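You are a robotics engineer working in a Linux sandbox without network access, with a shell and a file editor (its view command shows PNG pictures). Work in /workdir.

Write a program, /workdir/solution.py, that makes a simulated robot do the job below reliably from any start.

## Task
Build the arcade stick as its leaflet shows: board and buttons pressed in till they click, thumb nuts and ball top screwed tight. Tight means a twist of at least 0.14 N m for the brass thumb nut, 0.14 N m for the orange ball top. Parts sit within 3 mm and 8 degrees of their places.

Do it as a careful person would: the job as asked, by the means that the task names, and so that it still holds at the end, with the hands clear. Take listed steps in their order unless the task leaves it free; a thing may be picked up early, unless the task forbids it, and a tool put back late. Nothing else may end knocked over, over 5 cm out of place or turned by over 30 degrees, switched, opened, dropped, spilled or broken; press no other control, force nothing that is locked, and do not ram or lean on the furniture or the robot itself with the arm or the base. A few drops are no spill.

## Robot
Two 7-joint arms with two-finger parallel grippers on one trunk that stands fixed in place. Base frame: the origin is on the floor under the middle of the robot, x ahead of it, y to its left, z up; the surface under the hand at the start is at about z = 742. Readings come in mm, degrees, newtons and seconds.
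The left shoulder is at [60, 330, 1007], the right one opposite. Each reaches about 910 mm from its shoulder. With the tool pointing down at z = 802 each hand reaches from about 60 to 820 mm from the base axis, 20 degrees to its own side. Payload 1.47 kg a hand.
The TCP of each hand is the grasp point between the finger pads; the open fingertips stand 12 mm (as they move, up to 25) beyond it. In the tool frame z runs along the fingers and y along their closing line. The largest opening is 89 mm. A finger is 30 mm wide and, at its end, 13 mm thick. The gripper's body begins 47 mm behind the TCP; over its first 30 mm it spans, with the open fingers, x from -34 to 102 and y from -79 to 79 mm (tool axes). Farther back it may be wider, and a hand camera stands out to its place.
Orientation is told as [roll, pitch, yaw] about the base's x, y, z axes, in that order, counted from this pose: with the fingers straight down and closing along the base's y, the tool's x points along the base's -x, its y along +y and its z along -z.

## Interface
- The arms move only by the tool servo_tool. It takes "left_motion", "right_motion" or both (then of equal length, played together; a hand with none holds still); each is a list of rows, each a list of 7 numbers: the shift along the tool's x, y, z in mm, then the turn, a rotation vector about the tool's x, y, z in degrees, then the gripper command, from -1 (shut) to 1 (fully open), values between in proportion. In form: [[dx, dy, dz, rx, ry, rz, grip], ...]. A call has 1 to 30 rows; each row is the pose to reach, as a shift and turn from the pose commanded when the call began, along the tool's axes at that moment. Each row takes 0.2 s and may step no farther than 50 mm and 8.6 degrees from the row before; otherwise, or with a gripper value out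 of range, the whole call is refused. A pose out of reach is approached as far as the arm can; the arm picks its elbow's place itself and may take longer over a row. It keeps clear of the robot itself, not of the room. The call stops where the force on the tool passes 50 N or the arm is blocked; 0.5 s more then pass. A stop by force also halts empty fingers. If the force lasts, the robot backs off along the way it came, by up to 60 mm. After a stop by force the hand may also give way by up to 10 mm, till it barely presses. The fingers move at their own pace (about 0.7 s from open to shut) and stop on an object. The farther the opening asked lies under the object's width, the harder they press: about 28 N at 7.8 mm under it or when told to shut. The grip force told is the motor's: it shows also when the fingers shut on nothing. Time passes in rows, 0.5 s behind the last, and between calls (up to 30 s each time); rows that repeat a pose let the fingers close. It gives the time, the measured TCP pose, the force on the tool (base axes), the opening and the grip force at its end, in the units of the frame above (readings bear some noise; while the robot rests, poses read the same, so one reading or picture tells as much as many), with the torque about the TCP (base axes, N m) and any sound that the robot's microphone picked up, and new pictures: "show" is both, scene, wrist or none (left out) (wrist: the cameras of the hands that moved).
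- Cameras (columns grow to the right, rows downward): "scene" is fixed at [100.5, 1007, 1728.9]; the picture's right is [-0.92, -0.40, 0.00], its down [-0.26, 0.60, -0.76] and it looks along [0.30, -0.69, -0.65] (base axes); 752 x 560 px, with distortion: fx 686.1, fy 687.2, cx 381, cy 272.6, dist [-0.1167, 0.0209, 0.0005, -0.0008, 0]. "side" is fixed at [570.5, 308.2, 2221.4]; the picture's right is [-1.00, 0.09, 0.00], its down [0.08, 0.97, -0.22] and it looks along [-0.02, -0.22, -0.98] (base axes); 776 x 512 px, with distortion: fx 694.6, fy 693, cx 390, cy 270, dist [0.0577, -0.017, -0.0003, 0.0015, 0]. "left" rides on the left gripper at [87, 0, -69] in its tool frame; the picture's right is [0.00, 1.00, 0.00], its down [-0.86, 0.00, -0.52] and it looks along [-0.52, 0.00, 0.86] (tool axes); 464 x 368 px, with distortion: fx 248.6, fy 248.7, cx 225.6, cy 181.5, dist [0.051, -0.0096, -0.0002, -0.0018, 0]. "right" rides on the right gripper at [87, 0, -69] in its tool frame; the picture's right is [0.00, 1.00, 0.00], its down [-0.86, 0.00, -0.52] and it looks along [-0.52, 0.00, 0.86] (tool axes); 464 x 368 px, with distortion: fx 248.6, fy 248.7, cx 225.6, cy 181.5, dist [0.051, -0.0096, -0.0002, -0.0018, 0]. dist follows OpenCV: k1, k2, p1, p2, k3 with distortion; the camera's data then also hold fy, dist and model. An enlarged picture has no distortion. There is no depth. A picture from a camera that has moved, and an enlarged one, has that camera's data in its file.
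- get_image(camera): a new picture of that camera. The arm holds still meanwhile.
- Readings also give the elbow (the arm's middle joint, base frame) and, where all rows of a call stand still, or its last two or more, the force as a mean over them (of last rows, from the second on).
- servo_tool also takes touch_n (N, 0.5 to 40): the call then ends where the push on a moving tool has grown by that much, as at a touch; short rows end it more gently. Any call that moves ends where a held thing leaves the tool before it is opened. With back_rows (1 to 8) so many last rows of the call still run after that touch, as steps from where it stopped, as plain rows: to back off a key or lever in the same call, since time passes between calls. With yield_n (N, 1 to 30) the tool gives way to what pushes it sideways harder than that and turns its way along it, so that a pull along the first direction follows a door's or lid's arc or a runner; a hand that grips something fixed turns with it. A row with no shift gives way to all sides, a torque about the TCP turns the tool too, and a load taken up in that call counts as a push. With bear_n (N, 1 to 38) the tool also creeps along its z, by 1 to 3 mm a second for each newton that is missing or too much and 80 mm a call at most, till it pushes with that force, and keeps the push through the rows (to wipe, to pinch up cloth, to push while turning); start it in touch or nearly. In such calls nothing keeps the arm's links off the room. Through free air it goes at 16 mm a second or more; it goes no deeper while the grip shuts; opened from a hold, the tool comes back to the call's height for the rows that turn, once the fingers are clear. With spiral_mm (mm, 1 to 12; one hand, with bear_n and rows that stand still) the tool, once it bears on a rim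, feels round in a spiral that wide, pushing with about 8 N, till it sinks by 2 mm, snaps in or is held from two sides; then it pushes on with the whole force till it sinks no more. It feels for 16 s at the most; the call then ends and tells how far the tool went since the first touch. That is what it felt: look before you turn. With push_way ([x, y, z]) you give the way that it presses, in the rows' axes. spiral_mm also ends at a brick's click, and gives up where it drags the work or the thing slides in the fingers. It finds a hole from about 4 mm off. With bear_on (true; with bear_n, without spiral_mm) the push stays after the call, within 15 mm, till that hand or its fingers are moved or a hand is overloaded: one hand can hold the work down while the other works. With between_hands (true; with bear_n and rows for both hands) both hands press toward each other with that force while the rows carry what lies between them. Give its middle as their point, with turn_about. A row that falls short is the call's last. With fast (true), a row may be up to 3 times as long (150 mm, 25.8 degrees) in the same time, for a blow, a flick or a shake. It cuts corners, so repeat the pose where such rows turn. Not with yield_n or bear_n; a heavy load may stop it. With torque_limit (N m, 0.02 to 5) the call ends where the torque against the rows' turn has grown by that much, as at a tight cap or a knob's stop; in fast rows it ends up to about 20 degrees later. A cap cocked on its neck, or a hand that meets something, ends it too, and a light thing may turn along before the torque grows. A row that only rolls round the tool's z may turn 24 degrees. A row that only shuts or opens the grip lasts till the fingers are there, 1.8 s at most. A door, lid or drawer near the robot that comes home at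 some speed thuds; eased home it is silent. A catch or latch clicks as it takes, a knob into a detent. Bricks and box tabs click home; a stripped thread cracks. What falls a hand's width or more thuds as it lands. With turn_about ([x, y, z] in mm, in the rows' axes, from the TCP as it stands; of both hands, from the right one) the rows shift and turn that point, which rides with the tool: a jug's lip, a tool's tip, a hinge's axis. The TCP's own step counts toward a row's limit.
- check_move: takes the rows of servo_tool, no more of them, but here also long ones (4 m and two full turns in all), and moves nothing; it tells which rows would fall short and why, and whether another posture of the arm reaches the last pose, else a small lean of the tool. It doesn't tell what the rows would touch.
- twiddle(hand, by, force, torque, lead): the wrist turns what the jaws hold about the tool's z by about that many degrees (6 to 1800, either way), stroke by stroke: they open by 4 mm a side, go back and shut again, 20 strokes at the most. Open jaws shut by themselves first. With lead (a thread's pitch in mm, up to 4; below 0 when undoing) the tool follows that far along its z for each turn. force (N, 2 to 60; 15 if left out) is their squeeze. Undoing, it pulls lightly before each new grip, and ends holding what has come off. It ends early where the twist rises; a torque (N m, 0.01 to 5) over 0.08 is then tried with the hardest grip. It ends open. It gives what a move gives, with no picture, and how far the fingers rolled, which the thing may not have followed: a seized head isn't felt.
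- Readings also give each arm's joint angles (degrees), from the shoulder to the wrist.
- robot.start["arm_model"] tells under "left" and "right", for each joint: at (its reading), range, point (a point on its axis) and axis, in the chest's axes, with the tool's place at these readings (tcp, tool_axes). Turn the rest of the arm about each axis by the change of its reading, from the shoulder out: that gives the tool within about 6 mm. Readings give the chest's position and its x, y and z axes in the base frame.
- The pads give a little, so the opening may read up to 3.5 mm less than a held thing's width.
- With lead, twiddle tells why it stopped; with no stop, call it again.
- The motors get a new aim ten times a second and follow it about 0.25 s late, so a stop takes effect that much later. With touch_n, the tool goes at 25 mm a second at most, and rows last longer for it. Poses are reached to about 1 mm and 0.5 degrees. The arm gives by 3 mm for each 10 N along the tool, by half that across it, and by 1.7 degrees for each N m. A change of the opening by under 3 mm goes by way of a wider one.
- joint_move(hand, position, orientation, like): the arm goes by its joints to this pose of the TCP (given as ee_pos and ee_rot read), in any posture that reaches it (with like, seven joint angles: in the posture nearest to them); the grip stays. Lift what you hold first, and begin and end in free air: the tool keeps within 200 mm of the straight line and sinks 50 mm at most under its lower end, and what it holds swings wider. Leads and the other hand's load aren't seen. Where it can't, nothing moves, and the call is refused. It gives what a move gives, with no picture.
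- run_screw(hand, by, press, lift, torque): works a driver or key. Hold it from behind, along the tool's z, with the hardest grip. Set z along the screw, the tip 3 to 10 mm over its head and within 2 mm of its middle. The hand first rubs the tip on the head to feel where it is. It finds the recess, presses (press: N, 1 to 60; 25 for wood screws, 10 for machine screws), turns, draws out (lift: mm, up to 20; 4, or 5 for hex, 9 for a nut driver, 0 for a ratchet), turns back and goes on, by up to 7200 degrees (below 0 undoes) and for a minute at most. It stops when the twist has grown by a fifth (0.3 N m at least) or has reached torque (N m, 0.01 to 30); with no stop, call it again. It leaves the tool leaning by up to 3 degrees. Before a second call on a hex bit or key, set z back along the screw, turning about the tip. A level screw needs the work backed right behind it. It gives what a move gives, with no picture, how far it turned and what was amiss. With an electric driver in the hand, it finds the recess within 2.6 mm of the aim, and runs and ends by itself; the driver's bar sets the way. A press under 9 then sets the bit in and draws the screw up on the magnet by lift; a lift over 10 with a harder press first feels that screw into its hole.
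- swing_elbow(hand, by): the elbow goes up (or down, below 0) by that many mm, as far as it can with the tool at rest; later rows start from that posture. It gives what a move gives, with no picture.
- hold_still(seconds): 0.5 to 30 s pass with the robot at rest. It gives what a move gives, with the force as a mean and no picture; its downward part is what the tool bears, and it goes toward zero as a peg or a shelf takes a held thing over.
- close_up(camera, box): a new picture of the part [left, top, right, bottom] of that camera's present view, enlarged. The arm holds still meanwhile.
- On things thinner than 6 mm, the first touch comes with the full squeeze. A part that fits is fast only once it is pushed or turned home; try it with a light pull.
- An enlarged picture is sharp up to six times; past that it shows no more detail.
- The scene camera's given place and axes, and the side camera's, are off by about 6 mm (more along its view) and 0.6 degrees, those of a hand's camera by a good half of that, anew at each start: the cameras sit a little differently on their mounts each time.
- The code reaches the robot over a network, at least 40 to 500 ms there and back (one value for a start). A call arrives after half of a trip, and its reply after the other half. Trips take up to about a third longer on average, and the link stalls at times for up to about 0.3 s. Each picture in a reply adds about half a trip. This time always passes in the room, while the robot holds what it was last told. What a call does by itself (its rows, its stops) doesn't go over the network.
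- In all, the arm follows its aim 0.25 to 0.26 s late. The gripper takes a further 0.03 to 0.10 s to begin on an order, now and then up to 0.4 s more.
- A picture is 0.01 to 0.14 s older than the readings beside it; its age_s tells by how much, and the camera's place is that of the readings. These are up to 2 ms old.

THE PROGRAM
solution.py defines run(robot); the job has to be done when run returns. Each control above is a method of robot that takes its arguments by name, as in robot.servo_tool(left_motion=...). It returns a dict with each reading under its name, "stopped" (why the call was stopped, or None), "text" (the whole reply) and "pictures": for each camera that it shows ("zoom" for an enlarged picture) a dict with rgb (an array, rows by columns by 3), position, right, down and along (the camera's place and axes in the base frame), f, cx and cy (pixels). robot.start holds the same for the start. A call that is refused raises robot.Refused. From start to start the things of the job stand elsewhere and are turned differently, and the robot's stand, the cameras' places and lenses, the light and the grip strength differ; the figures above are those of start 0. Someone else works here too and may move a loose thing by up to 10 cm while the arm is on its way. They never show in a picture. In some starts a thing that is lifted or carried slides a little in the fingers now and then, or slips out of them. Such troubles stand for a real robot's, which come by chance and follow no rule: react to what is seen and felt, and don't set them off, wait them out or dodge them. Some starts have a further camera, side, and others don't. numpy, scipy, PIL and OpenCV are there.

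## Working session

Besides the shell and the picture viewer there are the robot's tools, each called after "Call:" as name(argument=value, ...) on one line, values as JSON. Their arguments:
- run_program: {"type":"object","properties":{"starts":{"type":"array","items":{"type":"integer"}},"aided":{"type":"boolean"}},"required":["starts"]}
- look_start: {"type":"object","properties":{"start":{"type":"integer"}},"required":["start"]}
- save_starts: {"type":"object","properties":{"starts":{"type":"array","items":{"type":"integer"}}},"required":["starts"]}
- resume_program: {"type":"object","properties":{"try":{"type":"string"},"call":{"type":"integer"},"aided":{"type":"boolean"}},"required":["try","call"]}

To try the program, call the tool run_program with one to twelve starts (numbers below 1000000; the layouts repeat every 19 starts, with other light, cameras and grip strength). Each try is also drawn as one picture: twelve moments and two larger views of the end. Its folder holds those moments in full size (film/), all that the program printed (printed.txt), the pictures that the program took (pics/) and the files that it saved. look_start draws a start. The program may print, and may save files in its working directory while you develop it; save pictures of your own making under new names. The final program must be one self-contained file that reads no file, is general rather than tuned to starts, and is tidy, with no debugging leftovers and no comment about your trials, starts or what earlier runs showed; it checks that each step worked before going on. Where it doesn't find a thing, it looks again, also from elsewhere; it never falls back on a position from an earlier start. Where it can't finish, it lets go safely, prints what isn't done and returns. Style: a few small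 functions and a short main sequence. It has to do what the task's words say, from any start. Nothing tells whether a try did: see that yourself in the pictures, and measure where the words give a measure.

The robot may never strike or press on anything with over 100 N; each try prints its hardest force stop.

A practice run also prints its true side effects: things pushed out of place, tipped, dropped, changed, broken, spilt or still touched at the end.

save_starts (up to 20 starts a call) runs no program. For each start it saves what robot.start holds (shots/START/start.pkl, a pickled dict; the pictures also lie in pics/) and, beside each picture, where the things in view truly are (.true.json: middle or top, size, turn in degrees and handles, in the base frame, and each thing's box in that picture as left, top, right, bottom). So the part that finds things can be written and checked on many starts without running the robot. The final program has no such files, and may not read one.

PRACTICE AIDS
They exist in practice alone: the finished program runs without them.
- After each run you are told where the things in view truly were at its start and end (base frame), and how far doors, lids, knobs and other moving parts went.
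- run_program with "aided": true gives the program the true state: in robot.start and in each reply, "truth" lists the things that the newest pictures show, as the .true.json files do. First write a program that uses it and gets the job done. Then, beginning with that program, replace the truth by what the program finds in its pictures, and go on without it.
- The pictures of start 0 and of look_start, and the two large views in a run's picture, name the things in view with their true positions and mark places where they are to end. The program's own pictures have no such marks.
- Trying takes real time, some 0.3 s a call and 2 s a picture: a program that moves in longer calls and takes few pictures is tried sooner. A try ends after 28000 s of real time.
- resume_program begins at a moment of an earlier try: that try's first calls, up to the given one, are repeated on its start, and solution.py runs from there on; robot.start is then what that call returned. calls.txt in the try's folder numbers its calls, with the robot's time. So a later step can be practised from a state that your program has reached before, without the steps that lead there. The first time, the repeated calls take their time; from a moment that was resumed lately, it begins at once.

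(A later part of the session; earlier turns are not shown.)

Call:
run_program(starts=[30,38,42,43,46,47,48,49,50,51,52,53])

```text
start 30: the program ran to its end; ended at 2972 s after 1025 calls; force stops 0; side effects: none; picture: runs/021_start30/film.png
truly, at the start (base frame, mm): arcade stick case middle [320.0, -284.0, 775.0], turned -93.0 degrees; lever unit middle [467.0, -126.0, 783.0], turned -7.0 degrees; top panel middle [299.0, 7.0, 763.0], turned -95.0 degrees; orange shaft sleeve middle [564.0, -134.0, 757.0], turned 118.0 degrees; black dust washer middle [525.0, 48.0, 763.0], turned 90.0 degrees; green encoder board middle [517.0, -38.0, 766.0], turned -90.0 degrees; brass thumb nut middle [592.0, 202.0, 748.0], turned 7.0 degrees; brass thumb nut middle [452.0, 206.0, 753.0], turned -2.0 degrees; brass thumb nut middle [591.0, 274.0, 748.0], turned 175.0 degrees; brass thumb nut middle [520.0, 238.0, 748.0], turned -50.0 degrees; red arcade button middle [531.0, -252.0, 759.0], turned 78.0 degrees; red arcade button middle [474.0, -315.0, 759.0], turned -130.0 degrees; yellow arcade button middle [545.0, -188.0, 759.0], turned 21.0 degrees; yellow arcade button middle [538.0, -511.0, 759.0], turned 85.0 degrees; green arcade button middle [374.0, -497.0, 759.0], turned -151.0 degrees; green arcade button middle [633.0, -448.0, 759.0], turned 111.0 degrees
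truly, at the end (base frame, mm): arcade stick case middle [317.0, -283.0, 775.0], turned -94.0 degrees; lever unit middle [318.0, -202.0, 790.0], turned -3.0 degrees; top panel middle [317.0, -283.0, 793.0], turned -94.0 degrees; orange shaft sleeve middle [318.0, -203.0, 806.0], turned 77.0 degrees; black dust washer middle [318.0, -203.0, 796.0], turned 116.0 degrees; green encoder board middle [322.0, -323.0, 760.0], turned -94.0 degrees; brass thumb nut middle [393.0, -169.0, 801.0], turned -69.0 degrees; brass thumb nut middle [241.0, -396.0, 801.0], turned 173.0 degrees; brass thumb nut middle [377.0, -405.0, 801.0], turned 45.0 degrees; brass thumb nut middle [257.0, -160.0, 801.0], turned 146.0 degrees; red arcade button middle [323.0, -273.0, 787.0], turned 60.0 degrees; red arcade button middle [285.0, -271.0, 787.0], turned -73.0 degrees; yellow arcade button middle [335.0, -310.0, 787.0], turned 19.0 degrees; yellow arcade button middle [297.0, -307.0, 787.0], turned 129.0 degrees; green arcade button middle [294.0, -343.0, 787.0], turned -81.0 degrees; green arcade button middle [332.0, -346.0, 787.0], turned -147.0 degrees
The arcade stick is built.

start 38: the program ran to its end; ended at 2382 s after 969 calls; force stops 0; side effects: none; picture: runs/021_start38/film.png
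truly, at the start (base frame, mm): arcade stick case middle [375.0, -163.0, 775.0], turned -90.0 degrees; lever unit middle [523.0, -56.0, 783.0], turned -90.0 degrees; top panel middle [380.0, 115.0, 763.0], turned -90.0 degrees; orange shaft sleeve middle [458.0, 290.0, 757.0], turned 15.0 degrees; black dust washer middle [575.0, 148.0, 763.0], turned 90.0 degrees; green encoder board middle [567.0, 62.0, 766.0], turned -90.0 degrees; brass thumb nut middle [665.0, 254.0, 748.0], turned 161.0 degrees; brass thumb nut middle [531.0, 306.0, 750.0], turned 68.0 degrees; brass thumb nut middle [400.0, 278.0, 748.0], turned -171.0 degrees; brass thumb nut middle [671.0, 324.0, 748.0], turned -62.0 degrees; red arcade button middle [719.0, -419.0, 759.0], turned 163.0 degrees; red arcade button middle [583.0, -352.0, 759.0], turned -109.0 degrees; yellow arcade button middle [598.0, -103.0, 759.0], turned 165.0 degrees; yellow arcade button middle [517.0, -363.0, 759.0], turned 47.0 degrees; green arcade button middle [555.0, -185.0, 759.0], turned 87.0 degrees; green arcade button middle [624.0, -281.0, 759.0], turned -156.0 degrees
truly, at the end (base frame, mm): 
Looking again: the left hand didn't get there: stopped in row 9 (left hand): the held thing left the tool; the commanded pose is now the measured one.
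Looking again: something is in the way of the fingers at the thumb nut.
Looking again: something is in the way of the fingers at the thumb nut.
Looking again: something is in the way of the fingers at the thumb nut.
Looking again: something is in the way of the fingers at the thumb nut.
Looking again: something is in the way of the fingers at the thumb nut.
Looking again: something is in the way of the fingers at the thumb nut.
Looking again: something is in the way of the fingers at the thumb nut.
Stopped, since something is in the way of the fingers at the thumb nut. Not done: thumb nut, red button, red button, yellow button, yellow button, green button, green button, blue button, blue button, white button, white button, sleeve, dust washer, ball top.

start 42: the program ran to its end; ended at 2447 s after 1107 calls; force stops 0; side effects: none; picture: runs/021_start42/film.png
truly, at the start (base frame, mm): arcade stick case middle [465.0, -231.0, 775.0], turned -94.0 degrees; lever unit middle [635.0, -82.0, 783.0], turned -112.0 degrees; top panel middle [449.0, 94.0, 763.0], turned -90.0 degrees; orange shaft sleeve middle [518.0, 253.0, 757.0], turned 149.0 degrees; black dust washer middle [675.0, 98.0, 763.0], turned 90.0 degrees; green encoder board middle [667.0, 12.0, 766.0], turned -90.0 degrees; brass thumb nut middle [766.0, 226.0, 748.0], turned 154.0 degrees; brass thumb nut middle [744.0, 136.0, 748.0], turned -30.0 degrees; brass thumb nut middle [612.0, 294.0, 748.0], turned -157.0 degrees; brass thumb nut middle [622.0, 163.0, 756.0], turned -92.0 degrees; red arcade button middle [741.0, 31.0, 759.0], turned -81.0 degrees; red arcade button middle [826.0, -306.0, 759.0], turned 44.0 degrees; yellow arcade button middle [640.0, -267.0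, 759.0], turned 49.0 degrees; yellow arcade button middle [517.0, -421.0, 759.0], turned -78.0 degrees; green arcade button middle [730.0, -401.0, 759.0], turned 11.0 degrees; green arcade button middle [656.0, -337.0, 759.0], turned 40.0 degrees
truly, at the end (base frame, mm): arcade stick case middle [464.0, -231.0, 775.0], turned -94.0 degrees; lever unit middle [465.0, -151.0, 790.0], turned -3.0 degrees; top panel middle [463.0, -231.0, 793.0], turned -93.0 degrees; orange shaft sleeve middle [465.0, -151.0, 806.0], turned 121.0 degrees; black dust washer middle [465.0, -151.0, 796.0], turned -94.0 degrees; green encoder board middle [469.0, -272.0, 760.0], turned -94.0 degrees; brass thumb nut middle [389.0, -345.0, 801.0], turned -31.0 degrees; brass thumb nut middle [524.0, -353.0, 801.0], turned -79.0 degrees; brass thumb nut middle [539.0, -118.0, 801.0], turned 79.0 degrees; brass thumb nut middle [404.0, -109.0, 801.0], turned 139.0 degrees; red arcade button middle [469.0, -222.0, 787.0], turned -87.0 degrees; red arcade button middle [431.0, -219.0, 787.0], turned 161.0 degrees; yellow arcade button middle [481.0, -259.0, 787.0], turned 107.0 degrees; yellow arcade button middle [443.0, -256.0, 787.0], turned -49.0 degrees; green arcade button middle [441.0, -292.0, 787.0], turned 114.0 degrees; green arcade button middle [479.0, -294.0, 787.0], turned 2.0 degrees
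Looking again: the thumb nut has moved.
The arcade stick is built.

start 43: the program ran to its end; ended at 2430 s after 1031 calls; force stops 0; side effects: none; picture: runs/021_start43/film.png
truly, at the start (base frame, mm): arcade stick case middle [363.0, -236.0, 775.0], turned 85.0 degrees; lever unit middle [518.0, -98.0, 783.0], turned -6.0 degrees; top panel middle [382.0, 64.0, 763.0], turned -90.0 degrees; orange shaft sleeve middle [522.0, 21.0, 765.0], turned 65.0 degrees; black dust washer middle [569.0, 111.0, 763.0], turned 91.0 degrees; green encoder board middle [562.0, 24.0, 766.0], turned -89.0 degrees; brass thumb nut middle [556.0, 199.0, 756.0], turned 33.0 degrees; brass thumb nut middle [626.0, 131.0, 748.0], turned -84.0 degrees; brass thumb nut middle [689.0, 220.0, 748.0], turned -116.0 degrees; brass thumb nut middle [509.0, 118.0, 756.0], turned 93.0 degrees; red arcade button middle [709.0, -367.0, 759.0], turned -57.0 degrees; red arcade button middle [633.0, -506.0, 759.0], turned 13.0 degrees; yellow arcade button middle [561.0, -179.0, 759.0], turned 85.0 degrees; yellow arcade button middle [606.0, -437.0, 759.0], turned -112.0 degrees; green arcade button middle [540.0, -403.0, 759.0], turned 83.0 degrees; green arcade button middle [632.0, -170.0, 759.0], turned 98.0 degrees
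truly, at the end (base frame, mm): arcade stick case middle [363.0, -237.0, 775.0], turned 85.0 degrees; lever unit middle [359.0, -317.0, 790.0], turned 86.0 degrees; top panel middle [363.0, -237.0, 793.0], turned 85.0 degrees; orange shaft sleeve middle [359.0, -317.0, 806.0], turned -16.0 degrees; black dust washer middle [359.0, -317.0, 796.0], turned 71.0 degrees; green encoder board middle [359.0, -196.0, 760.0], turned 85.0 degrees; brass thumb nut middle [442.0, -126.0, 801.0], turned -63.0 degrees; brass thumb nut middle [284.0, -348.0, 801.0], turned 9.0 degrees; brass thumb nut middle [419.0, -361.0, 801.0], turned 72.0 degrees; brass thumb nut middle [307.0, -113.0, 801.0], turned -47.0 degrees; red arcade button middle [357.0, -246.0, 787.0], turned 40.0 degrees; red arcade button middle [395.0, -250.0, 787.0], turned 158.0 degrees; yellow arcade button middle [346.0, -209.0, 787.0], turned -114.0 degrees; yellow arcade button middle [384.0, -213.0, 787.0], turned -106.0 degrees; green arcade button middle [349.0, -173.0, 787.0], turned 165.0 degrees; green arcade button middle [387.0, -177.0, 787.0], turned 109.0 degrees
The arcade stick is built.

start 46: the program ran to its end; ended at 4174 s after 1679 calls; force stops 0; side effects: none; picture: runs/021_start46/film.png
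truly, at the start (base frame, mm): arcade stick case middle [407.0, -296.0, 775.0], turned -89.0 degrees; lever unit middle [592.0, -121.0, 783.0], turned -86.0 degrees; top panel middle [421.0, 9.0, 763.0], turned -88.0 degrees; orange shaft sleeve middle [629.0, 260.0, 757.0], turned 127.0 degrees; black dust washer middle [625.0, 48.0, 763.0], turned 90.0 degrees; green encoder board middle [617.0, -38.0, 766.0], turned -90.0 degrees; brass thumb nut middle [648.0, 108.0, 756.0], turned 30.0 degrees; brass thumb nut middle [502.0, 184.0, 748.0], turned 71.0 degrees; brass thumb nut middle [755.0, 157.0, 748.0], turned 46.0 degrees; brass thumb nut middle [510.0, 235.0, 748.0], turned 66.0 degrees; red arcade button middle [576.0, -314.0, 759.0], turned 136.0 degrees; red arcade button middle [402.0, -508.0, 759.0], turned 81.0 degrees; yellow arcade button middle [676.0, -362.0, 759.0], turned 92.0 degrees; yellow arcade button middle [715.0, -433.0, 759.0], turned 144.0 degrees; green arcade button middle [563.0, -497.0, 759.0], turned 165.0 degrees; green arcade button middle [586.0, -225.0, 759.0], turned -153.0 degrees
truly, at the end (base frame, mm): arcade stick case middle [406.0, -295.0, 775.0], turned -89.0 degrees; lever unit middle [401.0, -215.0, 790.0], turned -89.0 degrees; top panel middle [407.0, -295.0, 793.0], turned -89.0 degrees; orange shaft sleeve middle [400.0, -215.0, 806.0], turned 103.0 degrees; black dust washer middle [401.0, -214.0, 819.0], turned -52.0 degrees; green encoder board middle [414.0, -335.0, 760.0], turned -89.0 degrees; brass thumb nut middle [475.0, -413.0, 801.0], turned -67.0 degrees; brass thumb nut middle [473.0, -177.0, 801.0], turned -4.0 degrees; brass thumb nut middle [339.0, -414.0, 801.0], turned -94.0 degrees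; brass thumb nut middle [337.0, -178.0, 801.0], turned -97.0 degrees; red arcade button middle [412.0, -285.0, 787.0], turned -168.0 degrees; red arcade button middle [374.0, -285.0, 787.0], turned 156.0 degrees; yellow arcade button middle [426.0, -321.0, 787.0], turned -166.0 degrees; yellow arcade button middle [388.0, -321.0, 787.0], turned -77.0 degrees; green arcade button middle [388.0, -357.0, 787.0], turned 139.0 degrees; green arcade button middle [426.0, -357.0, 787.0], turned -109.0 degrees
Looking again: the thumb nut has moved.
Looking again: the dust washer isn't where it was expected.
Looking again: no dust washer is in sight.
Looking again: no dust washer is in sight.
Looking again: no dust washer is in sight.
Looking again: no dust washer is in sight.
Looking again: no dust washer is in sight.
Looking again: the dust washer has moved.
Stopped, since no dust washer is in sight. Not done: dust washer, ball top.

start 47: the program ran to its end; ended at 2479 s after 1153 calls; force stops 0; side effects: none; picture: runs/021_start47/film.png
truly, at the start (base frame, mm): arcade stick case middle [422.0, -324.0, 775.0], turned -86.0 degrees; lever unit middle [697.0, -446.0, 783.0], turned -92.0 degrees; top panel middle [404.0, -36.0, 763.0], turned -86.0 degrees; orange shaft sleeve middle [736.0, 132.0, 757.0], turned 59.0 degrees; black dust washer middle [622.0, 51.0, 763.0], turned 91.0 degrees; green encoder board middle [615.0, -35.0, 766.0], turned -89.0 degrees; brass thumb nut middle [558.0, 143.0, 756.0], turned 46.0 degrees; brass thumb nut middle [796.0, 218.0, 748.0], turned -20.0 degrees; brass thumb nut middle [700.0, 12.0, 748.0], turned -30.0 degrees; brass thumb nut middle [729.0, 233.0, 748.0], turned -28.0 degrees;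 red arcade button middle [586.0, -267.0, 759.0], turned 5.0 degrees; red arcade button middle [640.0, -535.0, 759.0], turned 3.0 degrees; yellow arcade button middle [557.0, -201.0, 759.0], turned -84.0 degrees; yellow arcade button middle [617.0, -417.0, 759.0], turned 18.0 degrees; green arcade button middle [589.0, -334.0, 759.0], turned 28.0 degrees; green arcade button middle [698.0, -299.0, 759.0], turned 164.0 degrees
truly, at the end (base frame, mm): arcade stick case middle [421.0, -324.0, 775.0], turned -87.0 degrees; lever unit middle [413.0, -244.0, 790.0], turned 4.0 degrees; top panel middle [421.0, -324.0, 793.0], turned -86.0 degrees; orange shaft sleeve middle [413.0, -244.0, 806.0], turned -74.0 degrees; black dust washer middle [413.0, -245.0, 796.0], turned 95.0 degrees; green encoder board middle [432.0, -363.0, 760.0], turned -86.0 degrees; brass thumb nut middle [482.0, -202.0, 801.0], turned -42.0 degrees; brass thumb nut middle [361.0, -446.0, 801.0], turned 105.0 degrees; brass thumb nut middle [346.0, -210.0, 801.0], turned 153.0 degrees; brass thumb nut middle [496.0, -438.0, 801.0], turned -110.0 degrees; red arcade button middle [426.0, -313.0, 787.0], turned 22.0 degrees; red arcade button middle [388.0, -316.0, 787.0], turned 9.0 degrees; yellow arcade button middle [442.0, -348.0, 787.0], turned -41.0 degrees; yellow arcade button middle [404.0, -351.0, 787.0], turned 67.0 degrees; green arcade button middle [444.0, -384.0, 787.0], turned 74.0 degrees; green arcade button middle [407.0, -387.0, 787.0], turned 164.0 degrees
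Looking again: the left hand didn't get there: stopped in row 7 (left hand): the held thing left the tool; the commanded pose is now the measured one.
The arcade stick is built.

start 48: the program ran to its end; ended at 2540 s after 1031 calls; force stops 0; side effects: none; picture: runs/021_start48/film.png
truly, at the start (base frame, mm): arcade stick case middle [323.0, -187.0, 775.0], turned -92.0 degrees; lever unit middle [459.0, -81.0, 783.0], turned 177.0 degrees; top panel middle [309.0, 119.0, 763.0], turned -92.0 degrees; orange shaft sleeve middle [426.0, 57.0, 757.0], turned -7.0 degrees; black dust washer middle [552.0, 120.0, 763.0], turned 89.0 degrees; green encoder board middle [543.0, 35.0, 766.0], turned -91.0 degrees; brass thumb nut middle [523.0, 346.0, 748.0], turned 129.0 degrees; brass thumb nut middle [481.0, 275.0, 752.0], turned 147.0 degrees; brass thumb nut middle [546.0, 157.0, 756.0], turned 127.0 degrees; brass thumb nut middle [370.0, 340.0, 748.0], turned 156.0 degrees; red arcade button middle [511.0, -164.0, 759.0], turned -100.0 degrees; red arcade button middle [457.0, -175.0, 759.0], turned 176.0 degrees; yellow arcade button middle [280.0, -373.0, 759.0], turned -137.0 degrees; yellow arcade button middle [358.0, -409.0, 759.0], turned 6.0 degrees; green arcade button middle [492.0, -259.0, 759.0], turned -57.0 degrees; green arcade button middle [544.0, -101.0, 759.0], turned 73.0 degrees
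truly, at the end (base frame, mm): arcade stick case middle [322.0, -186.0, 775.0], turned -92.0 degrees; lever unit middle [321.0, -106.0, 790.0], turned -91.0 degrees; top panel middle [322.0, -186.0, 793.0], turned -92.0 degrees; orange shaft sleeve middle [321.0, -106.0, 806.0], turned 101.0 degrees; black dust washer middle [321.0, -106.0, 796.0], turned 88.0 degrees; green encoder board middle [329.0, -226.0, 760.0], turned -91.0 degrees; brass thumb nut middle [258.0, -66.0, 801.0], turned -63.0 degrees; brass thumb nut middle [251.0, -302.0, 801.0], turned 27.0 degrees; brass thumb nut middle [387.0, -306.0, 801.0], turned 63.0 degrees; brass thumb nut middle [394.0, -70.0, 801.0], turned 4.0 degrees; red arcade button middle [327.0, -177.0, 787.0], turned -130.0 degrees; red arcade button middle [289.0, -176.0, 787.0], turned -97.0 degrees; yellow arcade button middle [302.0, -212.0, 787.0], turned -92.0 degrees; yellow arcade button middle [340.0, -213.0, 787.0], turned 94.0 degrees; green arcade button middle [339.0, -249.0, 787.0], turned 1.0 degrees; green arcade button middle [301.0, -248.0, 787.0], turned 91.0 degrees
Looking again: the thumb nut has slipped out.
The arcade stick is built.

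start 49: the program ran to its end; ended at 2501 s after 1134 calls; force stops 0; side effects: none; picture: runs/021_start49/film.png
truly, at the start (base frame, mm): arcade stick case middle [320.0, -284.0, 775.0], turned -93.0 degrees; lever unit middle [467.0, -126.0, 783.0], turned -7.0 degrees; top panel middle [299.0, 7.0, 763.0], turned -95.0 degrees; orange shaft sleeve middle [564.0, -134.0, 757.0], turned 118.0 degrees; black dust washer middle [525.0, 48.0, 763.0], turned 90.0 degrees; green encoder board middle [517.0, -38.0, 766.0], turned -90.0 degrees; brass thumb nut middle [592.0, 202.0, 748.0], turned 7.0 degrees; brass thumb nut middle [452.0, 206.0, 753.0], turned -2.0 degrees; brass thumb nut middle [591.0, 274.0, 748.0], turned 175.0 degrees; brass thumb nut middle [520.0, 238.0, 748.0], turned -50.0 degrees; red arcade button middle [531.0, -252.0, 759.0], turned 78.0 degrees; red arcade button middle [474.0, -315.0, 759.0], turned -130.0 degrees; yellow arcade button middle [545.0, -188.0, 759.0], turned 21.0 degrees; yellow arcade button middle [538.0, -511.0, 759.0], turned 85.0 degrees; green arcade button middle [374.0, -497.0, 759.0], turned -151.0 degrees; green arcade button middle [633.0, -448.0, 759.0], turned 111.0 degrees
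truly, at the end (base frame, mm): arcade stick case middle [320.0, -284.0, 775.0], turned -93.0 degrees; lever unit middle [319.0, -204.0, 790.0], turned -2.0 degrees; top panel middle [319.0, -284.0, 793.0], turned -93.0 degrees; orange shaft sleeve middle [319.0, -204.0, 806.0], turned 81.0 degrees; black dust washer middle [319.0, -204.0, 796.0], turned 102.0 degrees; green encoder board middle [326.0, -324.0, 760.0], turned -93.0 degrees; brass thumb nut middle [393.0, -169.0, 801.0], turned -75.0 degrees; brass thumb nut middle [246.0, -399.0, 801.0], turned -91.0 degrees; brass thumb nut middle [257.0, -163.0, 801.0], turned 85.0 degrees; brass thumb nut middle [382.0, -405.0, 801.0], turned 126.0 degrees; red arcade button middle [324.0, -274.0, 787.0], turned -140.0 degrees; red arcade button middle [287.0, -272.0, 787.0], turned -71.0 degrees; yellow arcade button middle [337.0, -310.0, 787.0], turned 21.0 degrees; yellow arcade button middle [299.0, -309.0, 787.0], turned 113.0 degrees; green arcade button middle [335.0, -346.0, 787.0], turned -109.0 degrees; green arcade button middle [297.0, -345.0, 787.0], turned -131.0 degrees
Looking again: the thumb nut has slipped out.
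Looking again: the left hand didn't get there: stopped in row 17 (left hand): the held thing left the tool; the commanded pose is now the measured one.
The arcade stick is built.

start 50: the program ran to its end; ended at 437 s after 205 calls; force stops 11, the hardest at 70 N; side effects: none; picture: runs/021_start50/film.png
truly, at the start (base frame, mm): arcade stick case middle [322.0, -209.0, 775.0], turned 81.0 degrees; lever unit middle [475.0, 20.0, 783.0], turned 40.0 degrees; top panel middle [324.0, 187.0, 763.0], turned -83.0 degrees; orange shaft sleeve middle [359.0, 381.0, 757.0], turned -78.0 degrees; black dust washer middle [524.0, 213.0, 763.0], turned 90.0 degrees; green encoder board middle [515.0, 127.0, 766.0], turned -90.0 degrees; brass thumb nut middle [503.0, 275.0, 756.0], turned -154.0 degrees; brass thumb nut middle [733.0, 323.0, 748.0], turned 33.0 degrees; brass thumb nut middle [626.0, 311.0, 748.0], turned 109.0 degrees; brass thumb nut middle [468.0, 216.0, 756.0], turned -103.0 degrees; red arcade button middle [607.0, -285.0, 759.0], turned 97.0 degrees; red arcade button middle [474.0, -214.0, 759.0], turned -152.0 degrees; yellow arcade button middle [392.0, -4.0, 759.0], turned -177.0 degrees; yellow arcade button middle [548.0, -243.0, 759.0], turned -152.0 degrees; green arcade button middle [610.0, -230.0, 759.0], turned 17.0 degrees; green arcade button middle [310.0, 0.0, 759.0], turned -156.0 degrees
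truly, at the end (base frame, mm): arcade stick case middle [322.0, -209.0, 775.0], turned 81.0 degrees; lever unit middle [526.0, 57.0, 770.0], turned 39.0 degrees; top panel middle [324.0, 187.0, 763.0], turned -83.0 degrees; orange shaft sleeve middle [359.0, 381.0, 757.0], turned -78.0 degrees; black dust washer middle [524.0, 213.0, 763.0], turned 90.0 degrees; green encoder board middle [515.0, 127.0, 766.0], turned -90.0 degrees; brass thumb nut middle [503.0, 275.0, 756.0], turned -154.0 degrees; brass thumb nut middle [733.0, 323.0, 748.0], turned 33.0 degrees; brass thumb nut middle [626.0, 311.0, 748.0], turned 109.0 degrees; brass thumb nut middle [468.0, 216.0, 756.0], turned -103.0 degrees; red arcade button middle [607.0, -285.0, 759.0], turned 97.0 degrees; red arcade button middle [474.0, -214.0, 759.0], turned -152.0 degrees; yellow arcade button middle [392.0, -4.0, 759.0], turned -177.0 degrees; yellow arcade button middle [548.0, -243.0, 759.0], turned -152.0 degrees; green arcade button middle [610.0, -230.0, 759.0], turned 17.0 degrees; green arcade button middle [310.0, 0.0, 759.0], turned -156.0 degrees
Looking again: the right hand didn't get there: stopped in row 9 (right hand): the held thing left the tool; the commanded pose is now the measured one.
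Looking again: the lever unit isn't held as it should be.
Looking again: the right hand didn't get there: stopped in row 2 (right hand): the force on the tool passed its limit at 50 N (the readings are from after the stop); the commanded pose is now the measured one.
Looking again: the right hand didn't get there: stopped in row 2 (right hand): the force on the tool passed its limit at 57 N (the readings are from after the stop); the commanded pose is now the measured one.
Looking again: the right hand didn't get there: stopped in row 2 (right hand): the force on the tool passed its limit at 56 N (the readings are from after the stop); the commanded pose is now the measured one.
Looking again: the right hand didn't get there: stopped in row 2 (right hand): the force on the tool passed its limit at 55 N (the readings are from after the stop); the commanded pose is now the measured one.
Looking again: the right hand didn't get there: stopped in row 2 (right hand): the force on the tool passed its limit at 55 N (the readings are from after the stop); the commanded pose is now the measured one.
Stopped, since the right hand didn't get there: stopped in row 2 (right hand): the force on the tool passed its limit at 65 N (the readings are from after the stop); the commanded pose is now the measured one. Not done: lever unit, board, top panel, thumb nut, thumb nut, thumb nut, thumb nut, red button, red button, yellow button, yellow button, green button, green button, blue button, blue button, white button, white button, sleeve, dust washer, ball top.

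start 51: the program ran to its end; ended at 3488 s after 1492 calls; force stops 0; side effects: none; picture: runs/021_start51/film.png
truly, at the start (base frame, mm): arcade stick case middle [332.0, -62.0, 775.0], turned 90.0 degrees; lever unit middle [477.0, 51.0, 783.0], turned -85.0 degrees; top panel middle [309.0, 225.0, 763.0], turned -97.0 degrees; orange shaft sleeve middle [573.0, 280.0, 757.0], turned -60.0 degrees; black dust washer middle [525.0, 248.0, 763.0], turned 90.0 degrees; green encoder board middle [517.0, 162.0, 766.0], turned -90.0 degrees; brass thumb nut middle [613.0, 319.0, 748.0], turned 54.0 degrees; brass thumb nut middle [447.0, 188.0, 756.0], turned -97.0 degrees; brass thumb nut middle [461.0, 446.0, 748.0], turned -72.0 degrees; brass thumb nut middle [562.0, 324.0, 753.0], turned -88.0 degrees; red arcade button middle [459.0, -271.0, 759.0], turned 94.0 degrees; red arcade button middle [651.0, -225.0, 759.0], turned 136.0 degrees; yellow arcade button middle [552.0, 84.0, 759.0], turned -136.0 degrees; yellow arcade button middle [522.0, -140.0, 759.0], turned -131.0 degrees; green arcade button middle [466.0, -43.0, 759.0], turned 153.0 degrees; green arcade button middle [455.0, -194.0, 759.0], turned -86.0 degrees
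truly, at the end (base frame, mm): arcade stick case middle [332.0, -61.0, 775.0], turned 90.0 degrees; lever unit middle [336.0, -140.0, 790.0], turned 180.0 degrees; top panel middle [331.0, -60.0, 793.0], turned 90.0 degrees; orange shaft sleeve middle [336.0, -141.0, 806.0], turned 140.0 degrees; black dust washer middle [335.0, -139.0, 819.0], turned -56.0 degrees; green encoder board middle [324.0, -21.0, 760.0], turned 89.0 degrees; brass thumb nut middle [264.0, -178.0, 801.0], turned 157.0 degrees; brass thumb nut middle [265.0, 58.0, 801.0], turned -177.0 degrees; brass thumb nut middle [400.0, -179.0, 801.0], turned 122.0 degrees; brass thumb nut middle [401.0, 57.0, 801.0], turned 91.0 degrees; red arcade button middle [326.0, -70.0, 787.0], turned 151.0 degrees; red arcade button middle [364.0, -70.0, 787.0], turned -46.0 degrees; yellow arcade button middle [351.0, -34.0, 787.0], turned -163.0 degrees; yellow arcade button middle [313.0, -34.0, 787.0], turned 39.0 degrees; green arcade button middle [351.0, 2.0, 787.0], turned -88.0 degrees; green arcade button middle [313.0, 2.0, 787.0], turned 22.0 degrees
Looking again: the left hand didn't get there: stopped in row 17 (left hand): the held thing left the tool; the commanded pose is now the measured one.
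Looking again: the dust washer isn't where it was expected.
Looking again: the dust washer has moved.
Looking again: the dust washer has moved.
Looking again: the dust washer has moved.
Looking again: something is in the way of the fingers at the dust washer.
Looking again: the dust washer has moved.
Looking again: no dust washer is in sight.
Stopped, since something is in the way of the fingers at the dust washer. Not done: dust washer, ball top.

start 52: the program ran to its end; ended at 2199 s after 952 calls; force stops 0; side effects: none; picture: runs/021_start52/film.png
truly, at the start (base frame, mm): arcade stick case middle [317.0, -189.0, 775.0], turned 98.0 degrees; lever unit middle [499.0, -20.0, 783.0], turned -85.0 degrees; top panel middle [288.0, 152.0, 763.0], turned -90.0 degrees; orange shaft sleeve middle [661.0, 242.0, 757.0], turned -161.0 degrees; black dust washer middle [525.0, 148.0, 763.0], turned 90.0 degrees; green encoder board middle [517.0, 62.0, 766.0], turned -90.0 degrees; brass thumb nut middle [462.0, 183.0, 756.0], turned 89.0 degrees; brass thumb nut middle [469.0, 78.0, 756.0], turned 59.0 degrees; brass thumb nut middle [621.0, 348.0, 748.0], turned -13.0 degrees; brass thumb nut middle [576.0, 41.0, 748.0], turned -26.0 degrees; red arcade button middle [471.0, -226.0, 759.0], turned 102.0 degrees; red arcade button middle [516.0, -313.0, 759.0], turned -100.0 degrees; yellow arcade button middle [524.0, -155.0, 759.0], turned 109.0 degrees; yellow arcade button middle [461.0, -292.0, 759.0], turned -170.0 degrees; green arcade button middle [341.0, -373.0, 759.0], turned -29.0 degrees; green arcade button middle [566.0, -61.0, 759.0], turned 73.0 degrees
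truly, at the end (base frame, mm): arcade stick case middle [315.0, -189.0, 775.0], turned 97.0 degrees; lever unit middle [329.0, -268.0, 790.0], turned -82.0 degrees; top panel middle [315.0, -189.0, 793.0], turned 97.0 degrees; orange shaft sleeve middle [329.0, -268.0, 806.0], turned -45.0 degrees; black dust washer middle [328.0, -268.0, 796.0], turned 37.0 degrees; green encoder board middle [303.0, -150.0, 760.0], turned 96.0 degrees; brass thumb nut middle [369.0, -64.0, 801.0], turned -21.0 degrees; brass thumb nut middle [397.0, -298.0, 801.0], turned -39.0 degrees; brass thumb nut middle [262.0, -314.0, 801.0], turned -127.0 degrees; brass thumb nut middle [234.0, -80.0, 801.0], turned -44.0 degrees; red arcade button middle [311.0, -199.0, 787.0], turned 107.0 degrees; red arcade button middle [349.0, -195.0, 787.0], turned -20.0 degrees; yellow arcade button middle [331.0, -161.0, 787.0], turned 174.0 degrees; yellow arcade button middle [293.0, -165.0, 787.0], turned -88.0 degrees; green arcade button middle [327.0, -125.0, 787.0], turned 25.0 degrees; green arcade button middle [289.0, -129.0, 787.0], turned 46.0 degrees
The arcade stick is built.

start 53: the program ran to its end; ended at 3364 s after 1438 calls; force stops 0; side effects: none; picture: runs/021_start53/film.png
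truly, at the start (base frame, mm): arcade stick case middle [310.0, -205.0, 775.0], turned -92.0 degrees; lever unit middle [651.0, 286.0, 783.0], turned -175.0 degrees; top panel middle [312.0, 145.0, 763.0], turned -98.0 degrees; orange shaft sleeve middle [578.0, 265.0, 757.0], turned 24.0 degrees; black dust washer middle [525.0, 148.0, 763.0], turned 90.0 degrees; green encoder board middle [517.0, 62.0, 766.0], turned -90.0 degrees; brass thumb nut middle [462.0, 155.0, 756.0], turned -118.0 degrees; brass thumb nut middle [447.0, -67.0, 748.0], turned 169.0 degrees; brass thumb nut middle [465.0, 38.0, 756.0], turned 36.0 degrees; brass thumb nut middle [543.0, -37.0, 748.0], turned -37.0 degrees; red arcade button middle [515.0, -359.0, 759.0], turned -178.0 degrees; red arcade button middle [533.0, -103.0, 759.0], turned -91.0 degrees; yellow arcade button middle [546.0, -168.0, 759.0], turned 168.0 degrees; yellow arcade button middle [607.0, -391.0, 759.0], turned 59.0 degrees; green arcade button middle [423.0, -375.0, 759.0], turned -64.0 degrees; green arcade button middle [446.0, -225.0, 759.0], turned -31.0 degrees
truly, at the end (base frame, mm): arcade stick case middle [310.0, -206.0, 775.0], turned -92.0 degrees; lever unit middle [308.0, -125.0, 790.0], turned 88.0 degrees; top panel middle [309.0, -206.0, 793.0], turned -92.0 degrees; orange shaft sleeve middle [309.0, -126.0, 806.0], turned -98.0 degrees; black dust washer middle [392.0, -414.0, 761.0], turned -34.0 degrees; green encoder board middle [316.0, -246.0, 760.0], turned -92.0 degrees; brass thumb nut middle [238.0, -321.0, 801.0], turned 159.0 degrees; brass thumb nut middle [381.0, -90.0, 801.0], turned -169.0 degrees; brass thumb nut middle [374.0, -326.0, 801.0], turned 61.0 degrees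; brass thumb nut middle [245.0, -86.0, 801.0], turned -30.0 degrees; red arcade button middle [276.0, -195.0, 787.0], turned -86.0 degrees; red arcade button middle [314.0, -196.0, 787.0], turned -108.0 degrees; yellow arcade button middle [327.0, -233.0, 787.0], turned -64.0 degrees; yellow arcade button middle [289.0, -232.0, 787.0], turned 89.0 degrees; green arcade button middle [326.0, -269.0, 787.0], turned 25.0 degrees; green arcade button middle [288.0, -268.0, 787.0], turned 26.0 degrees
Looking again: the left hand didn't get there: stopped in row 17 (left hand): the held thing left the tool; the commanded pose is now the measured one.
Looking again: the dust washer has slipped out.
Looking again: no dust washer is in sight.
Looking again: no dust washer is in sight.
Looking again: no dust washer is in sight.
Looking again: no dust washer is in sight.
Looking again: no dust washer is in sight.
Stopped, since no dust washer is in sight. Not done: dust washer, ball top.
```

```bash
cd /workdir && python3 sm.py 021; cat ctx.sh; cat sheet.py
```

```text
30 pre: 0l:S 1b:+ 2t: 3t:(1070)(1080)(205T)(32T) 4t:(1080)(1080)(55T)(180)(259T)(121T) 5t:DS(1110)(1087)(2T)(31T) 6t:D(1080)(1000)(910)(49T)(180)(473)(2T)(180)(270T)(180)(333)(558)(2T)(180)(634T)(2T) 7r:* 8r:* 9y:* 10y:* 11g:* 12g:* 13b:* 14b:* 15w:* 16w:* 17s: 18d: 19b:(1080)(354T)(2T)
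38 pre: 0l: 1b:+ 2t: 3t:(1080)(1080)(21T)(2T) 4t:(1090)(1070)(21T)(2T) 5t:<thud>[travel<go_to]! 5t:!D(1110)(1060)(37T)(2T) 6t:[lower<close]! 6t:[lower<close]! 6t:[lower<close]! 6t:[lower<close]! 6t:[lower<close]! 6t:[lower<close]! 6t:[lower<close]! 6t:[lower<close]!
42 pre: 0l: 1b:+ 2t: 3t:(1100)(1080)(2T)(2T) 4t:! 4t:![lower<close](1080)(1080)(11T)(2T) 5t:D(1070)(1080)(37T)(2T) 6t:D(1110)(1053T)(0T) 7r:D* 8r:D* 9y:* 10y:* 11g:* 12g:* 13b:* 14b:* 15w:* 16w:* 17s: 18d: 19b:(1060)(374T)(2T)
43 pre: 0l: 1b:+ 2t:J 3t:S(1080)(1070)(31T)(2T) 4t:D(1110)(900)(159T)(2T) 5t:(1080)(1080)(11T)(2T) 6t:(1250)(929T)(2T) 7r:* 8r:D* 9y:* 10y:* 11g:* 12g:D* 13b:* 14b:* 15w:* 16w:* 17s: 18d: 19b:(1120)(302T)(2T)
46 pre: 0l:S 1b:+ 2t: 3t:(1060)(1080)(212T)(143T) 4t:(1080)(1080)(21T)(168T) 5t:D! 5t:!DS(1060)(1080)(273)(545T)(180)(710)(412T)(180)(328T)(180)(158T)(2T) 6t:DS(1110)(1080)(542)(2T)(180)(39T)(170T) 7r:* 8r:* 9y:* 10y:* 11g:* 12g:* 13b:* 14b:* 15w:* 16w:D* 17s:S 18d:S! 18d:!!!!! 18d:!!!!! 18d:!!!!! 18d:!!!! 18d:!!!!! 18d:! 18d:!!!!!
47 pre: 0l: 1b:+ 2t: 3t:(1070)(1080)(28T)(2T) 4t:D(1070)(1080)(21T)(2T) 5t:[travel<go_to]! 5t:!DDS(1070)(1080)(21T)(2T) 6t:DS(1110)(1080)(2T)(2T) 7r:* 8r:* 9y:* 10y:* 11g:* 12g:D* 13b:* 14b:* 15w:* 16w:* 17s:S 18d: 19b:(1110)(312T)(2T)
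48 pre: 0l: 1b:+ 2t: 3t:(1050)(1110)(21T)(2T) 4t:(1090)(1080)(11T)(2T) 5t:(1110)(1032T)(29T) 6t:![scan<scan] 6t:!DS(1070)(1080)(21T)(2T) 7r:* 8r:* 9y:* 10y:* 11g:* 12g:* 13b:* 14b:* 15w:* 16w:* 17s:S 18d:S 19b:(1080)(312T)(2T)
49 pre: 0l: 1b:+ 2t: 3t:(1070)(1080)(21T)(1T) 4t:(1080)(1080)(11T)(2T) 5t:D(1110)(1031T)(149T) 6t:![scan<scan] 6t:!!<thud>[travel<go_to]! 6t:!(1140)(697)(371T)(1T) 7r:* 8r:* 9y:* 10y:* 11g:* 12g:S* 13b:* 14b:* 15w:* 16w:* 17s: 18d: 19b:(1080)(354T)(2T)
50 pre: 0l:<thud>[travel<go_to]! 0l:![close_on<take]![travel<go_to]![travel<go_to]![travel<go_to]![travel<go_to]![travel<go_to]![travel<go_to]![travel<go_to]![park<withd][park<withd][park<withd]
51 pre: 0l: 1b:+ 2t:[travel<go_to]! 2t:! 3t:(1080)(1080)(2T)(1T) 4t:(1070)(1080)(37T)(2T) 5t:(1040)(1080)(423T)(180)(2T)(22T) 6t:D(1040)(1090)(41T)(2T) 7r:* 8r:* 9y:* 10y:* 11g:* 12g:* 13b:* 14b:* 15w:* 16w:* 17s: 18d:! 18d:!!!! 18d:! 18d:! 18d:[settle<close][lower<close]! 18d:! 18d:!!!!! 18d:[lower<close]!
52 pre: 0l: 1b:* 2t: 3t:(700)(1190)(327T)(103T) 4t:(1110)(1080)(2T)(173T) 5t:(1090)(1080)(22T)(2T) 6t:(1080)(1080)(21T)(29T) 7r:* 8r:* 9y:* 10y:* 11g:* 12g:* 13b:* 14b:* 15w:* 16w:* 17s: 18d: 19b:(1120)(302T)(2T)
53 pre: 0l: 1b:* 2t: 3t:(1060)(1080)(184T)(0T) 4t:(1110)(1080)(2T)(2T) 5t:(1110)(1032T)(2T) 6t:S(1040)(890)(254T)(22T) 7r:* 8r:* 9y:* 10y:* 11g:* 12g:* 13b:* 14b:* 15w:* 16w:* 17s:S 18d:<thud>[travel<go_to]! 18d:!! 18d:<thud>!!!!! 18d:!!!!! 18d:!!! 18d:!!!!! 18d:!!!!! 18d:!!!!!
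#!/bin/bash
# ctx.sh RUN START PATTERN BEFORE AFTER [WIDTH]
grep -v "scan<\|^ found\|options\|park<" runs/$1_start$2/log.txt | sed -E 's/ j\[[^]]*\]//; s/ \[[0-9]+\] / /; s/; the commanded pose.*//; s/the force on the tool changed by as much as was asked/TOUCH/' | grep -B$4 -A$5 -m${7:-1} -E "$3" | cut -c1-${6:-190}
import sys,cv2,numpy as np,os
# sheet.py WIDTH SCALE files... : packs pictures in rows, with names
W,sc=int(sys.argv[1]),float(sys.argv[2]); rows=[[]]
for f in sys.argv[3:]:
    im=cv2.imread(f); im=cv2.resize(im,None,fx=sc,fy=sc,interpolation=cv2.INTER_AREA)[:,:W].copy()
    t=f.split('start')[-1][:-4]; cv2.putText(im,t,(2,12),0,0.45,(0,0,0),3); cv2.putText(im,t,(2,12),0,0.45,(255,255,255),1)
    if sum(i.shape[1] for i in rows[-1])+im.shape[1]>W: rows.append([])
    rows[-1].append(im)
out=[]
for r in rows:
    h=max(i.shape[0] for i in r); r=np.hstack([np.pad(i,((0,h-i.shape[0]),(0,0),(0,0))) for i in r]); out.append(np.pad(r,((0,2),(0,W-r.shape[1]),(0,0))))
cv2.imwrite('/workdir/v/a.png',np.vstack(out))
```

```bash
cd /workdir && awk '/^STEP 18/{f=1} f' runs/021_start46/log.txt | grep -v "scan<\|^ found" | cut -c1-260 | head -60
```

```text
STEP 18 dust washer (-80, -4, 53.0) t2863 [5112] cpu 160
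   options inspect [(0, 'l', 0, 0), (0, 'l', 15, 0), (0, 'l', 30, 0), (0, 'l', 45, 0)]
    t2868 [5117] r travel<go_to_best [593.0, 64.6, 904.1] [0.0, -0.1, -29.9] F[-0.7, 1.5, 0.2] o88.3 j[16, 48, 35, 65, -26, 75, -101] 
   options inspect [(0, 'l', 30, 0), (0, 'l', 45, 0), (0, 'l', 60, 0), (0, 'l', 75, 0)]
    t2873 [5124] r park<use<go_to_best [353.5, -521.3, 1003.4] [0.0, 0.2, -103.1] F[0.3, -1.8, 1.2] o88.3 j[-38, -25, 5, 135, 2, 70, -112] 
    t2877 [5129] l travel<go_to_best [602.1, 25.2, 897.2] [-0.2, -0.3, 45.3] F[0.4, 0.1, 1.1] o88.8 j[21, 33, 12, 83, -7, 64, -101] 
  k155_id_dust q 0.77 [624.8, 48.22, 762.0] yaw 0.0 tilt 0.0 moved [0.8, 0.22, 0.0]
   options take [(7, 'l', 0, 0, True), (7, 'l', 0, 0, True), (7, 'r', 0, 0, True), (7, 'r', 0, 0, True)]
    t2883 [5137] l travel<go_to_best [528.1, 45.4, 891.0] [0.1, -0.2, 172.5] F[0.5, -0.4, -0.8] o88.8 j[34, 19, -3, 105, 1, 56, 23] 
    t2885 [5140] l travel<go_to_best [625.3, 48.1, 829.1] [0.1, -0.2, 179.6] F[0.4, -0.4, -0.3] o88.8 j[29, 40, -4, 84, 3, 57, 24] 
    t2887 [5141] l work_fingers<take<mount<mount [625.1, 48.0, 828.9] [0.1, -0.2, 179.6] F[0.2, -0.3, 0.1] o51.9 j[29, 40, -4, 84, 3, 57, 24] 
  k156_take_dust q 0.85 [624.64, 48.26, 762.0] yaw 0.0 tilt 0.0 moved [-0.15, 0.04, 0.0]
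    t2889 [5146] l settle<close_on<take [625.3, 48.0, 795.0] [-0.1, 0.2, -179.9] F[0.8, 0.4, -0.4] o51.9 j[30, 42, -4, 85, 3, 52, 25] 
    t2891 [5148] l lower<close_on<take [625.3, 48.1, 785.1] [-0.1, 0.2, -179.9] F[0.0, 0.1, 0.2] o51.9 j[30, 43, -4, 85, 3, 51, 25] 
    t2892 [5150] l work_fingers<close_on<take<mount [625.4, 48.1, 785.3] [-0.1, 0.2, -179.9] F[0.0, -0.3, 0.3] o38.2 j[30, 43, -4, 85, 3, 51, 25] 
    t2894 [5153] l close_on<take<mount [626.4, 48.8, 814.1] [-0.1, 0.2, -179.9] F[0.2, 0.7, -0.5] o38.2 j[29, 41, -4, 84, 3, 55, 25] 
  k157_check_grasp_dust q 0.84 [625.96, 48.85, 790.8] yaw -180.0 tilt 0.0 moved [0.32, -0.1, -0.0]
      free q 0.86 [625.67, 48.84, 790.48] yaw -180.0 tilt 0.6 moved [0.03, -0.11, -0.32]
   options insert [(0, 'l', -89, 0), (0, 'l', -74, 0), (0, 'l', -59, 0), (0, 'l', -44, 0)]
    t2899 [5162] l travel<go_to_best [421.4, -171.1, 891.6] [-0.3, 0.0, 68.1] F[0.1, 0.1, -0.4] o38.2 j[41, 34, 18, 85, -11, 63, -51] 
    t2901 [5166] l travel<go_to_best [401.1, -217.4, 869.4] [0.0, 0.4, 46.0] F[-0.5, 0.0, 0.1] o38.2 j[43, 42, 22, 76, -15, 65, -68] 
  k158_follow_case_top q 0.67 [406.78, -294.71, 792.0] yaw -89.4 tilt 0.0 moved [0.19, 0.19, -0.0] in case [-0.2, 0.2, 50.0]
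  k159_check_grasp_dust q 0.80 [401.4, -217.15, 846.1] yaw 45.9 tilt 0.2 moved [0.04, 0.0, -0.0] in case [-77.6, -4.5, 104.1]
      free q 0.83 [401.35, -217.17, 846.14] yaw 45.9 tilt 0.6 moved [-0.01, -0.02, 0.04]
    t2904 [5172] l settle<insert<mount [401.7, -214.7, 858.8] [-0.2, 0.2, 45.7] F[-0.2, 0.0, -0.5] o38.2 j[43, 42, 22, 78, -16, 63, -68] 
    t2906 [5176] l lower<feel_in [403.5, -213.5, 843.9] [-0.2, 0.2, 45.7] F[0.8, -0.6, -0.8] o38.2 j[42, 43, 21, 79, -16, 61, -68] stopped in row 8 (left hand): the force on the tool changed by as much as was asked; the commanded pose now lies on the row's lin
    t2908 [5182] l lower<feel_in [402.1, -214.4, 838.9] [-0.6, 0.5, 45.6] F[0.0, -0.5, -0.1] o38.2 j[42, 43, 22, 80, -16, 60, -68] stopped in row 7 (left hand): the force on the tool changed by as much as was asked; the commanded pose now lies on the row's lin
    t2925 [5239] l bear<feel_in<insert<mount [402.1, -212.0, 832.7] [-1.0, 0.3, 45.4] F[0.8, -0.4, 1.0] o36.1 j[42, 42, 22, 82, -17, 58, -68] the left tool went since the first touch: [-0.3, 2.6, -5.5] | stopped in row 6 (left hand): it sank and bears again, o
    t2926 [5241] l work_fingers<let_go<release<insert [401.7, -211.9, 832.5] [-1.0, 0.3, 45.4] F[-0.1, -0.4, -0.9] o46.3 j[42, 42, 22, 82, -17, 58, -67] 
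    t2928 [5242] l let_go<release<insert [401.9, -213.0, 858.1] [-1.0, 0.3, 45.4] F[-0.2, -0.5, -0.4] o46.3 j[42, 41, 22, 80, -16, 61, -68] 
  k160_follow_case_top q 0.67 [406.93, -294.95, 792.0] yaw -89.3 tilt 0.0 moved [0.14, -0.24, -0.0] in case [0.2, 0.1, 50.0]
   options inspect [(12, 'l', 0, 0), (12, 'l', 15, 0), (12, 'l', 30, 0), (12, 'l', 45, 0)]
    t2932 [5248] l travel<go_to_best [377.4, -238.4, 930.4] [0.2, 0.0, 44.9] F[-0.7, 0.3, -0.2] o88.6 j[46, 41, 23, 67, -16, 75, -66] 
   options inspect [(12, 'l', 105, 0), (12, 'l', 120, 0), (12, 'l', 135, 0), (12, 'l', 150, 0)]
    t2936 [5252] l travel<go_to_best [365.2, -207.9, 931.0] [0.1, -0.1, -14.8] F[0.0, 0.2, 0.3] o88.6 j[35, 35, 35, 80, -21, 71, -122] 
  k161_id_dust q 0.19 [400.16, -214.66, 796.27] yaw 43.8 tilt 23.9 moved [-1.73, 0.09, 1.27] in case [-80.4, -5.8, 54.3]
SETBACK the dust washer isn't where it was expected
    t2985 [5320] l park<use<scan [348.8, 518.8, 1007.8] [-0.4, 0.2, 103.7] F[-0.7, 0.3, 0.6] o0.2 j[3, -31, -30, 135, -15, 73, -95] 
STEP 18 dust washer (-80, -4, 53.0) t3029 [5393] cpu 175
   options inspect [(12, 'l', 0, 0), (12, 'l', 15, 0), (12, 'l', 30, 0), (12, 'l', 60, 0)]
    t3043 [5402] r travel<go_to_best [433.4, -213.5, 932.5] [-0.3, 0.2, 179.9] F[-0.3, 0.5, -0.1] o89.2 j[-6, -14, 22, 136, 6, 56, 12] 
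   options inspect [(12, 'l', 0, 0), (12, 'l', 15, 0), (12, 'l', 30, 0), (12, 'l', 60, 0)]
    t3047 [5406] r travel<go_to_best [418.4, -185.3, 936.7] [-0.1, -0.2, -120.1] F[-0.9, 0.4, 0.4] o89.2 j[4, -14, 18, 136, 5, 58, -42] 
  k163_id_dust q 0.21 [387.24, -213.4, 796.8] yaw 46.1 tilt 13.6 moved [-14.66, 1.36, 1.8] in case [-81.8, -18.7, 54.8]
SETBACK the dust washer isn't where it was expected
   options inspect [(20, 'l', 30, 20), (20, 'r', 30, 20), (20, 'l', 0, 20), (20, 'l', 15, 20)]
    t3053 [5412] r travel<go_to_best [684.5, -170.8, 915.8] [0.0, -20.2, -30.0] F[0.5, -0.5, -0.3] o89.2 j[4, 28, 18, 93, -31, 50, -113] 
   options inspect [(20, 'l', 30, 20), (20, 'r', 30, 20), (20, 'l', 15, 20), (20, 'l', 45, 20)]
    t3058 [5417] r travel<go_to_best [531.5, -210.4, 915.2] [0.2, -20.2, -148.9] F[-0.5, -0.7, 0.0] o89.2 j[7, 22, 11, 96, -9, 83, -10] 
    t3063 [5420] r travel<go_to_best [529.2, -264.6, 913.8] [0.0, -20.4, 53.2] F[0.7, -0.5, 0.0] o89.2 j[4, -3, -1, 134, 25, 38, 111] 
    t3065 [5422] r travel<go_to_best [701.3, -264.8, 913.6] [0.1, -19.8, 44.8] F[-1.5, -0.5, 0.0] o89.2 j[3, 27, -1, 95, 20, 45, 125] 
  k164_id_dust q 0.21 [747.44, -215.86, 796.58] yaw 0.0 tilt 0.0 moved [-6.56, -5.86, 1.58]
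SETBACK the dust washer isn't where it was expected
   options inspect [(20, 'l', 0, 20), (20, 'l', 15, 20), (20, 'l', -15, 20), (20, 'r', 0, 20)]
    t3071 [5430] r travel<go_to_best [526.9, -219.5, 915.9] [0.1, -19.8, 160.4] F[0.3, 0.2, -0.5] o89.2 j[5, 18, 4, 100, 8, 79, 26] 
    t3076 [5435] r travel<go_to_best [531.1, -152.6, 915.7] [-0.4, -19.9, -45.8] F[-0.4, -0.9, 0.6] o89.2 j[6, 7, 22, 120, -28, 51, -89] 
    t3078 [5439] r travel<go_to_best [683.8, -138.1, 914.7] [0.3, -20.3, -15.1] F[-0.5, 0.4, 0.2] o89.2 j[4, 28, 19, 95, -29, 45, -127] 
   options inspect [(24, 'l', 30, 20), (49, 'r', 30, 20), (487, 'l', 45, 20), (520, 'r', 45, 20)]
    t3089 [5452] r travel<go_to_best [530.7, -167.3, 915.7] [0.2, -20.0, -130.5] F[-0.2, 0.1, -0.1] o89.2 j[12, 23, 14, 95, -14, 82, -20] 
    t3094 [5458] r travel<go_to_best [530.1, -206.6, 916.6] [0.6, -19.7, 75.5] F[-1.0, -0.3, -0.1] o89.2 j[9, 2, -1, 126, 25, 47, 96] 
```

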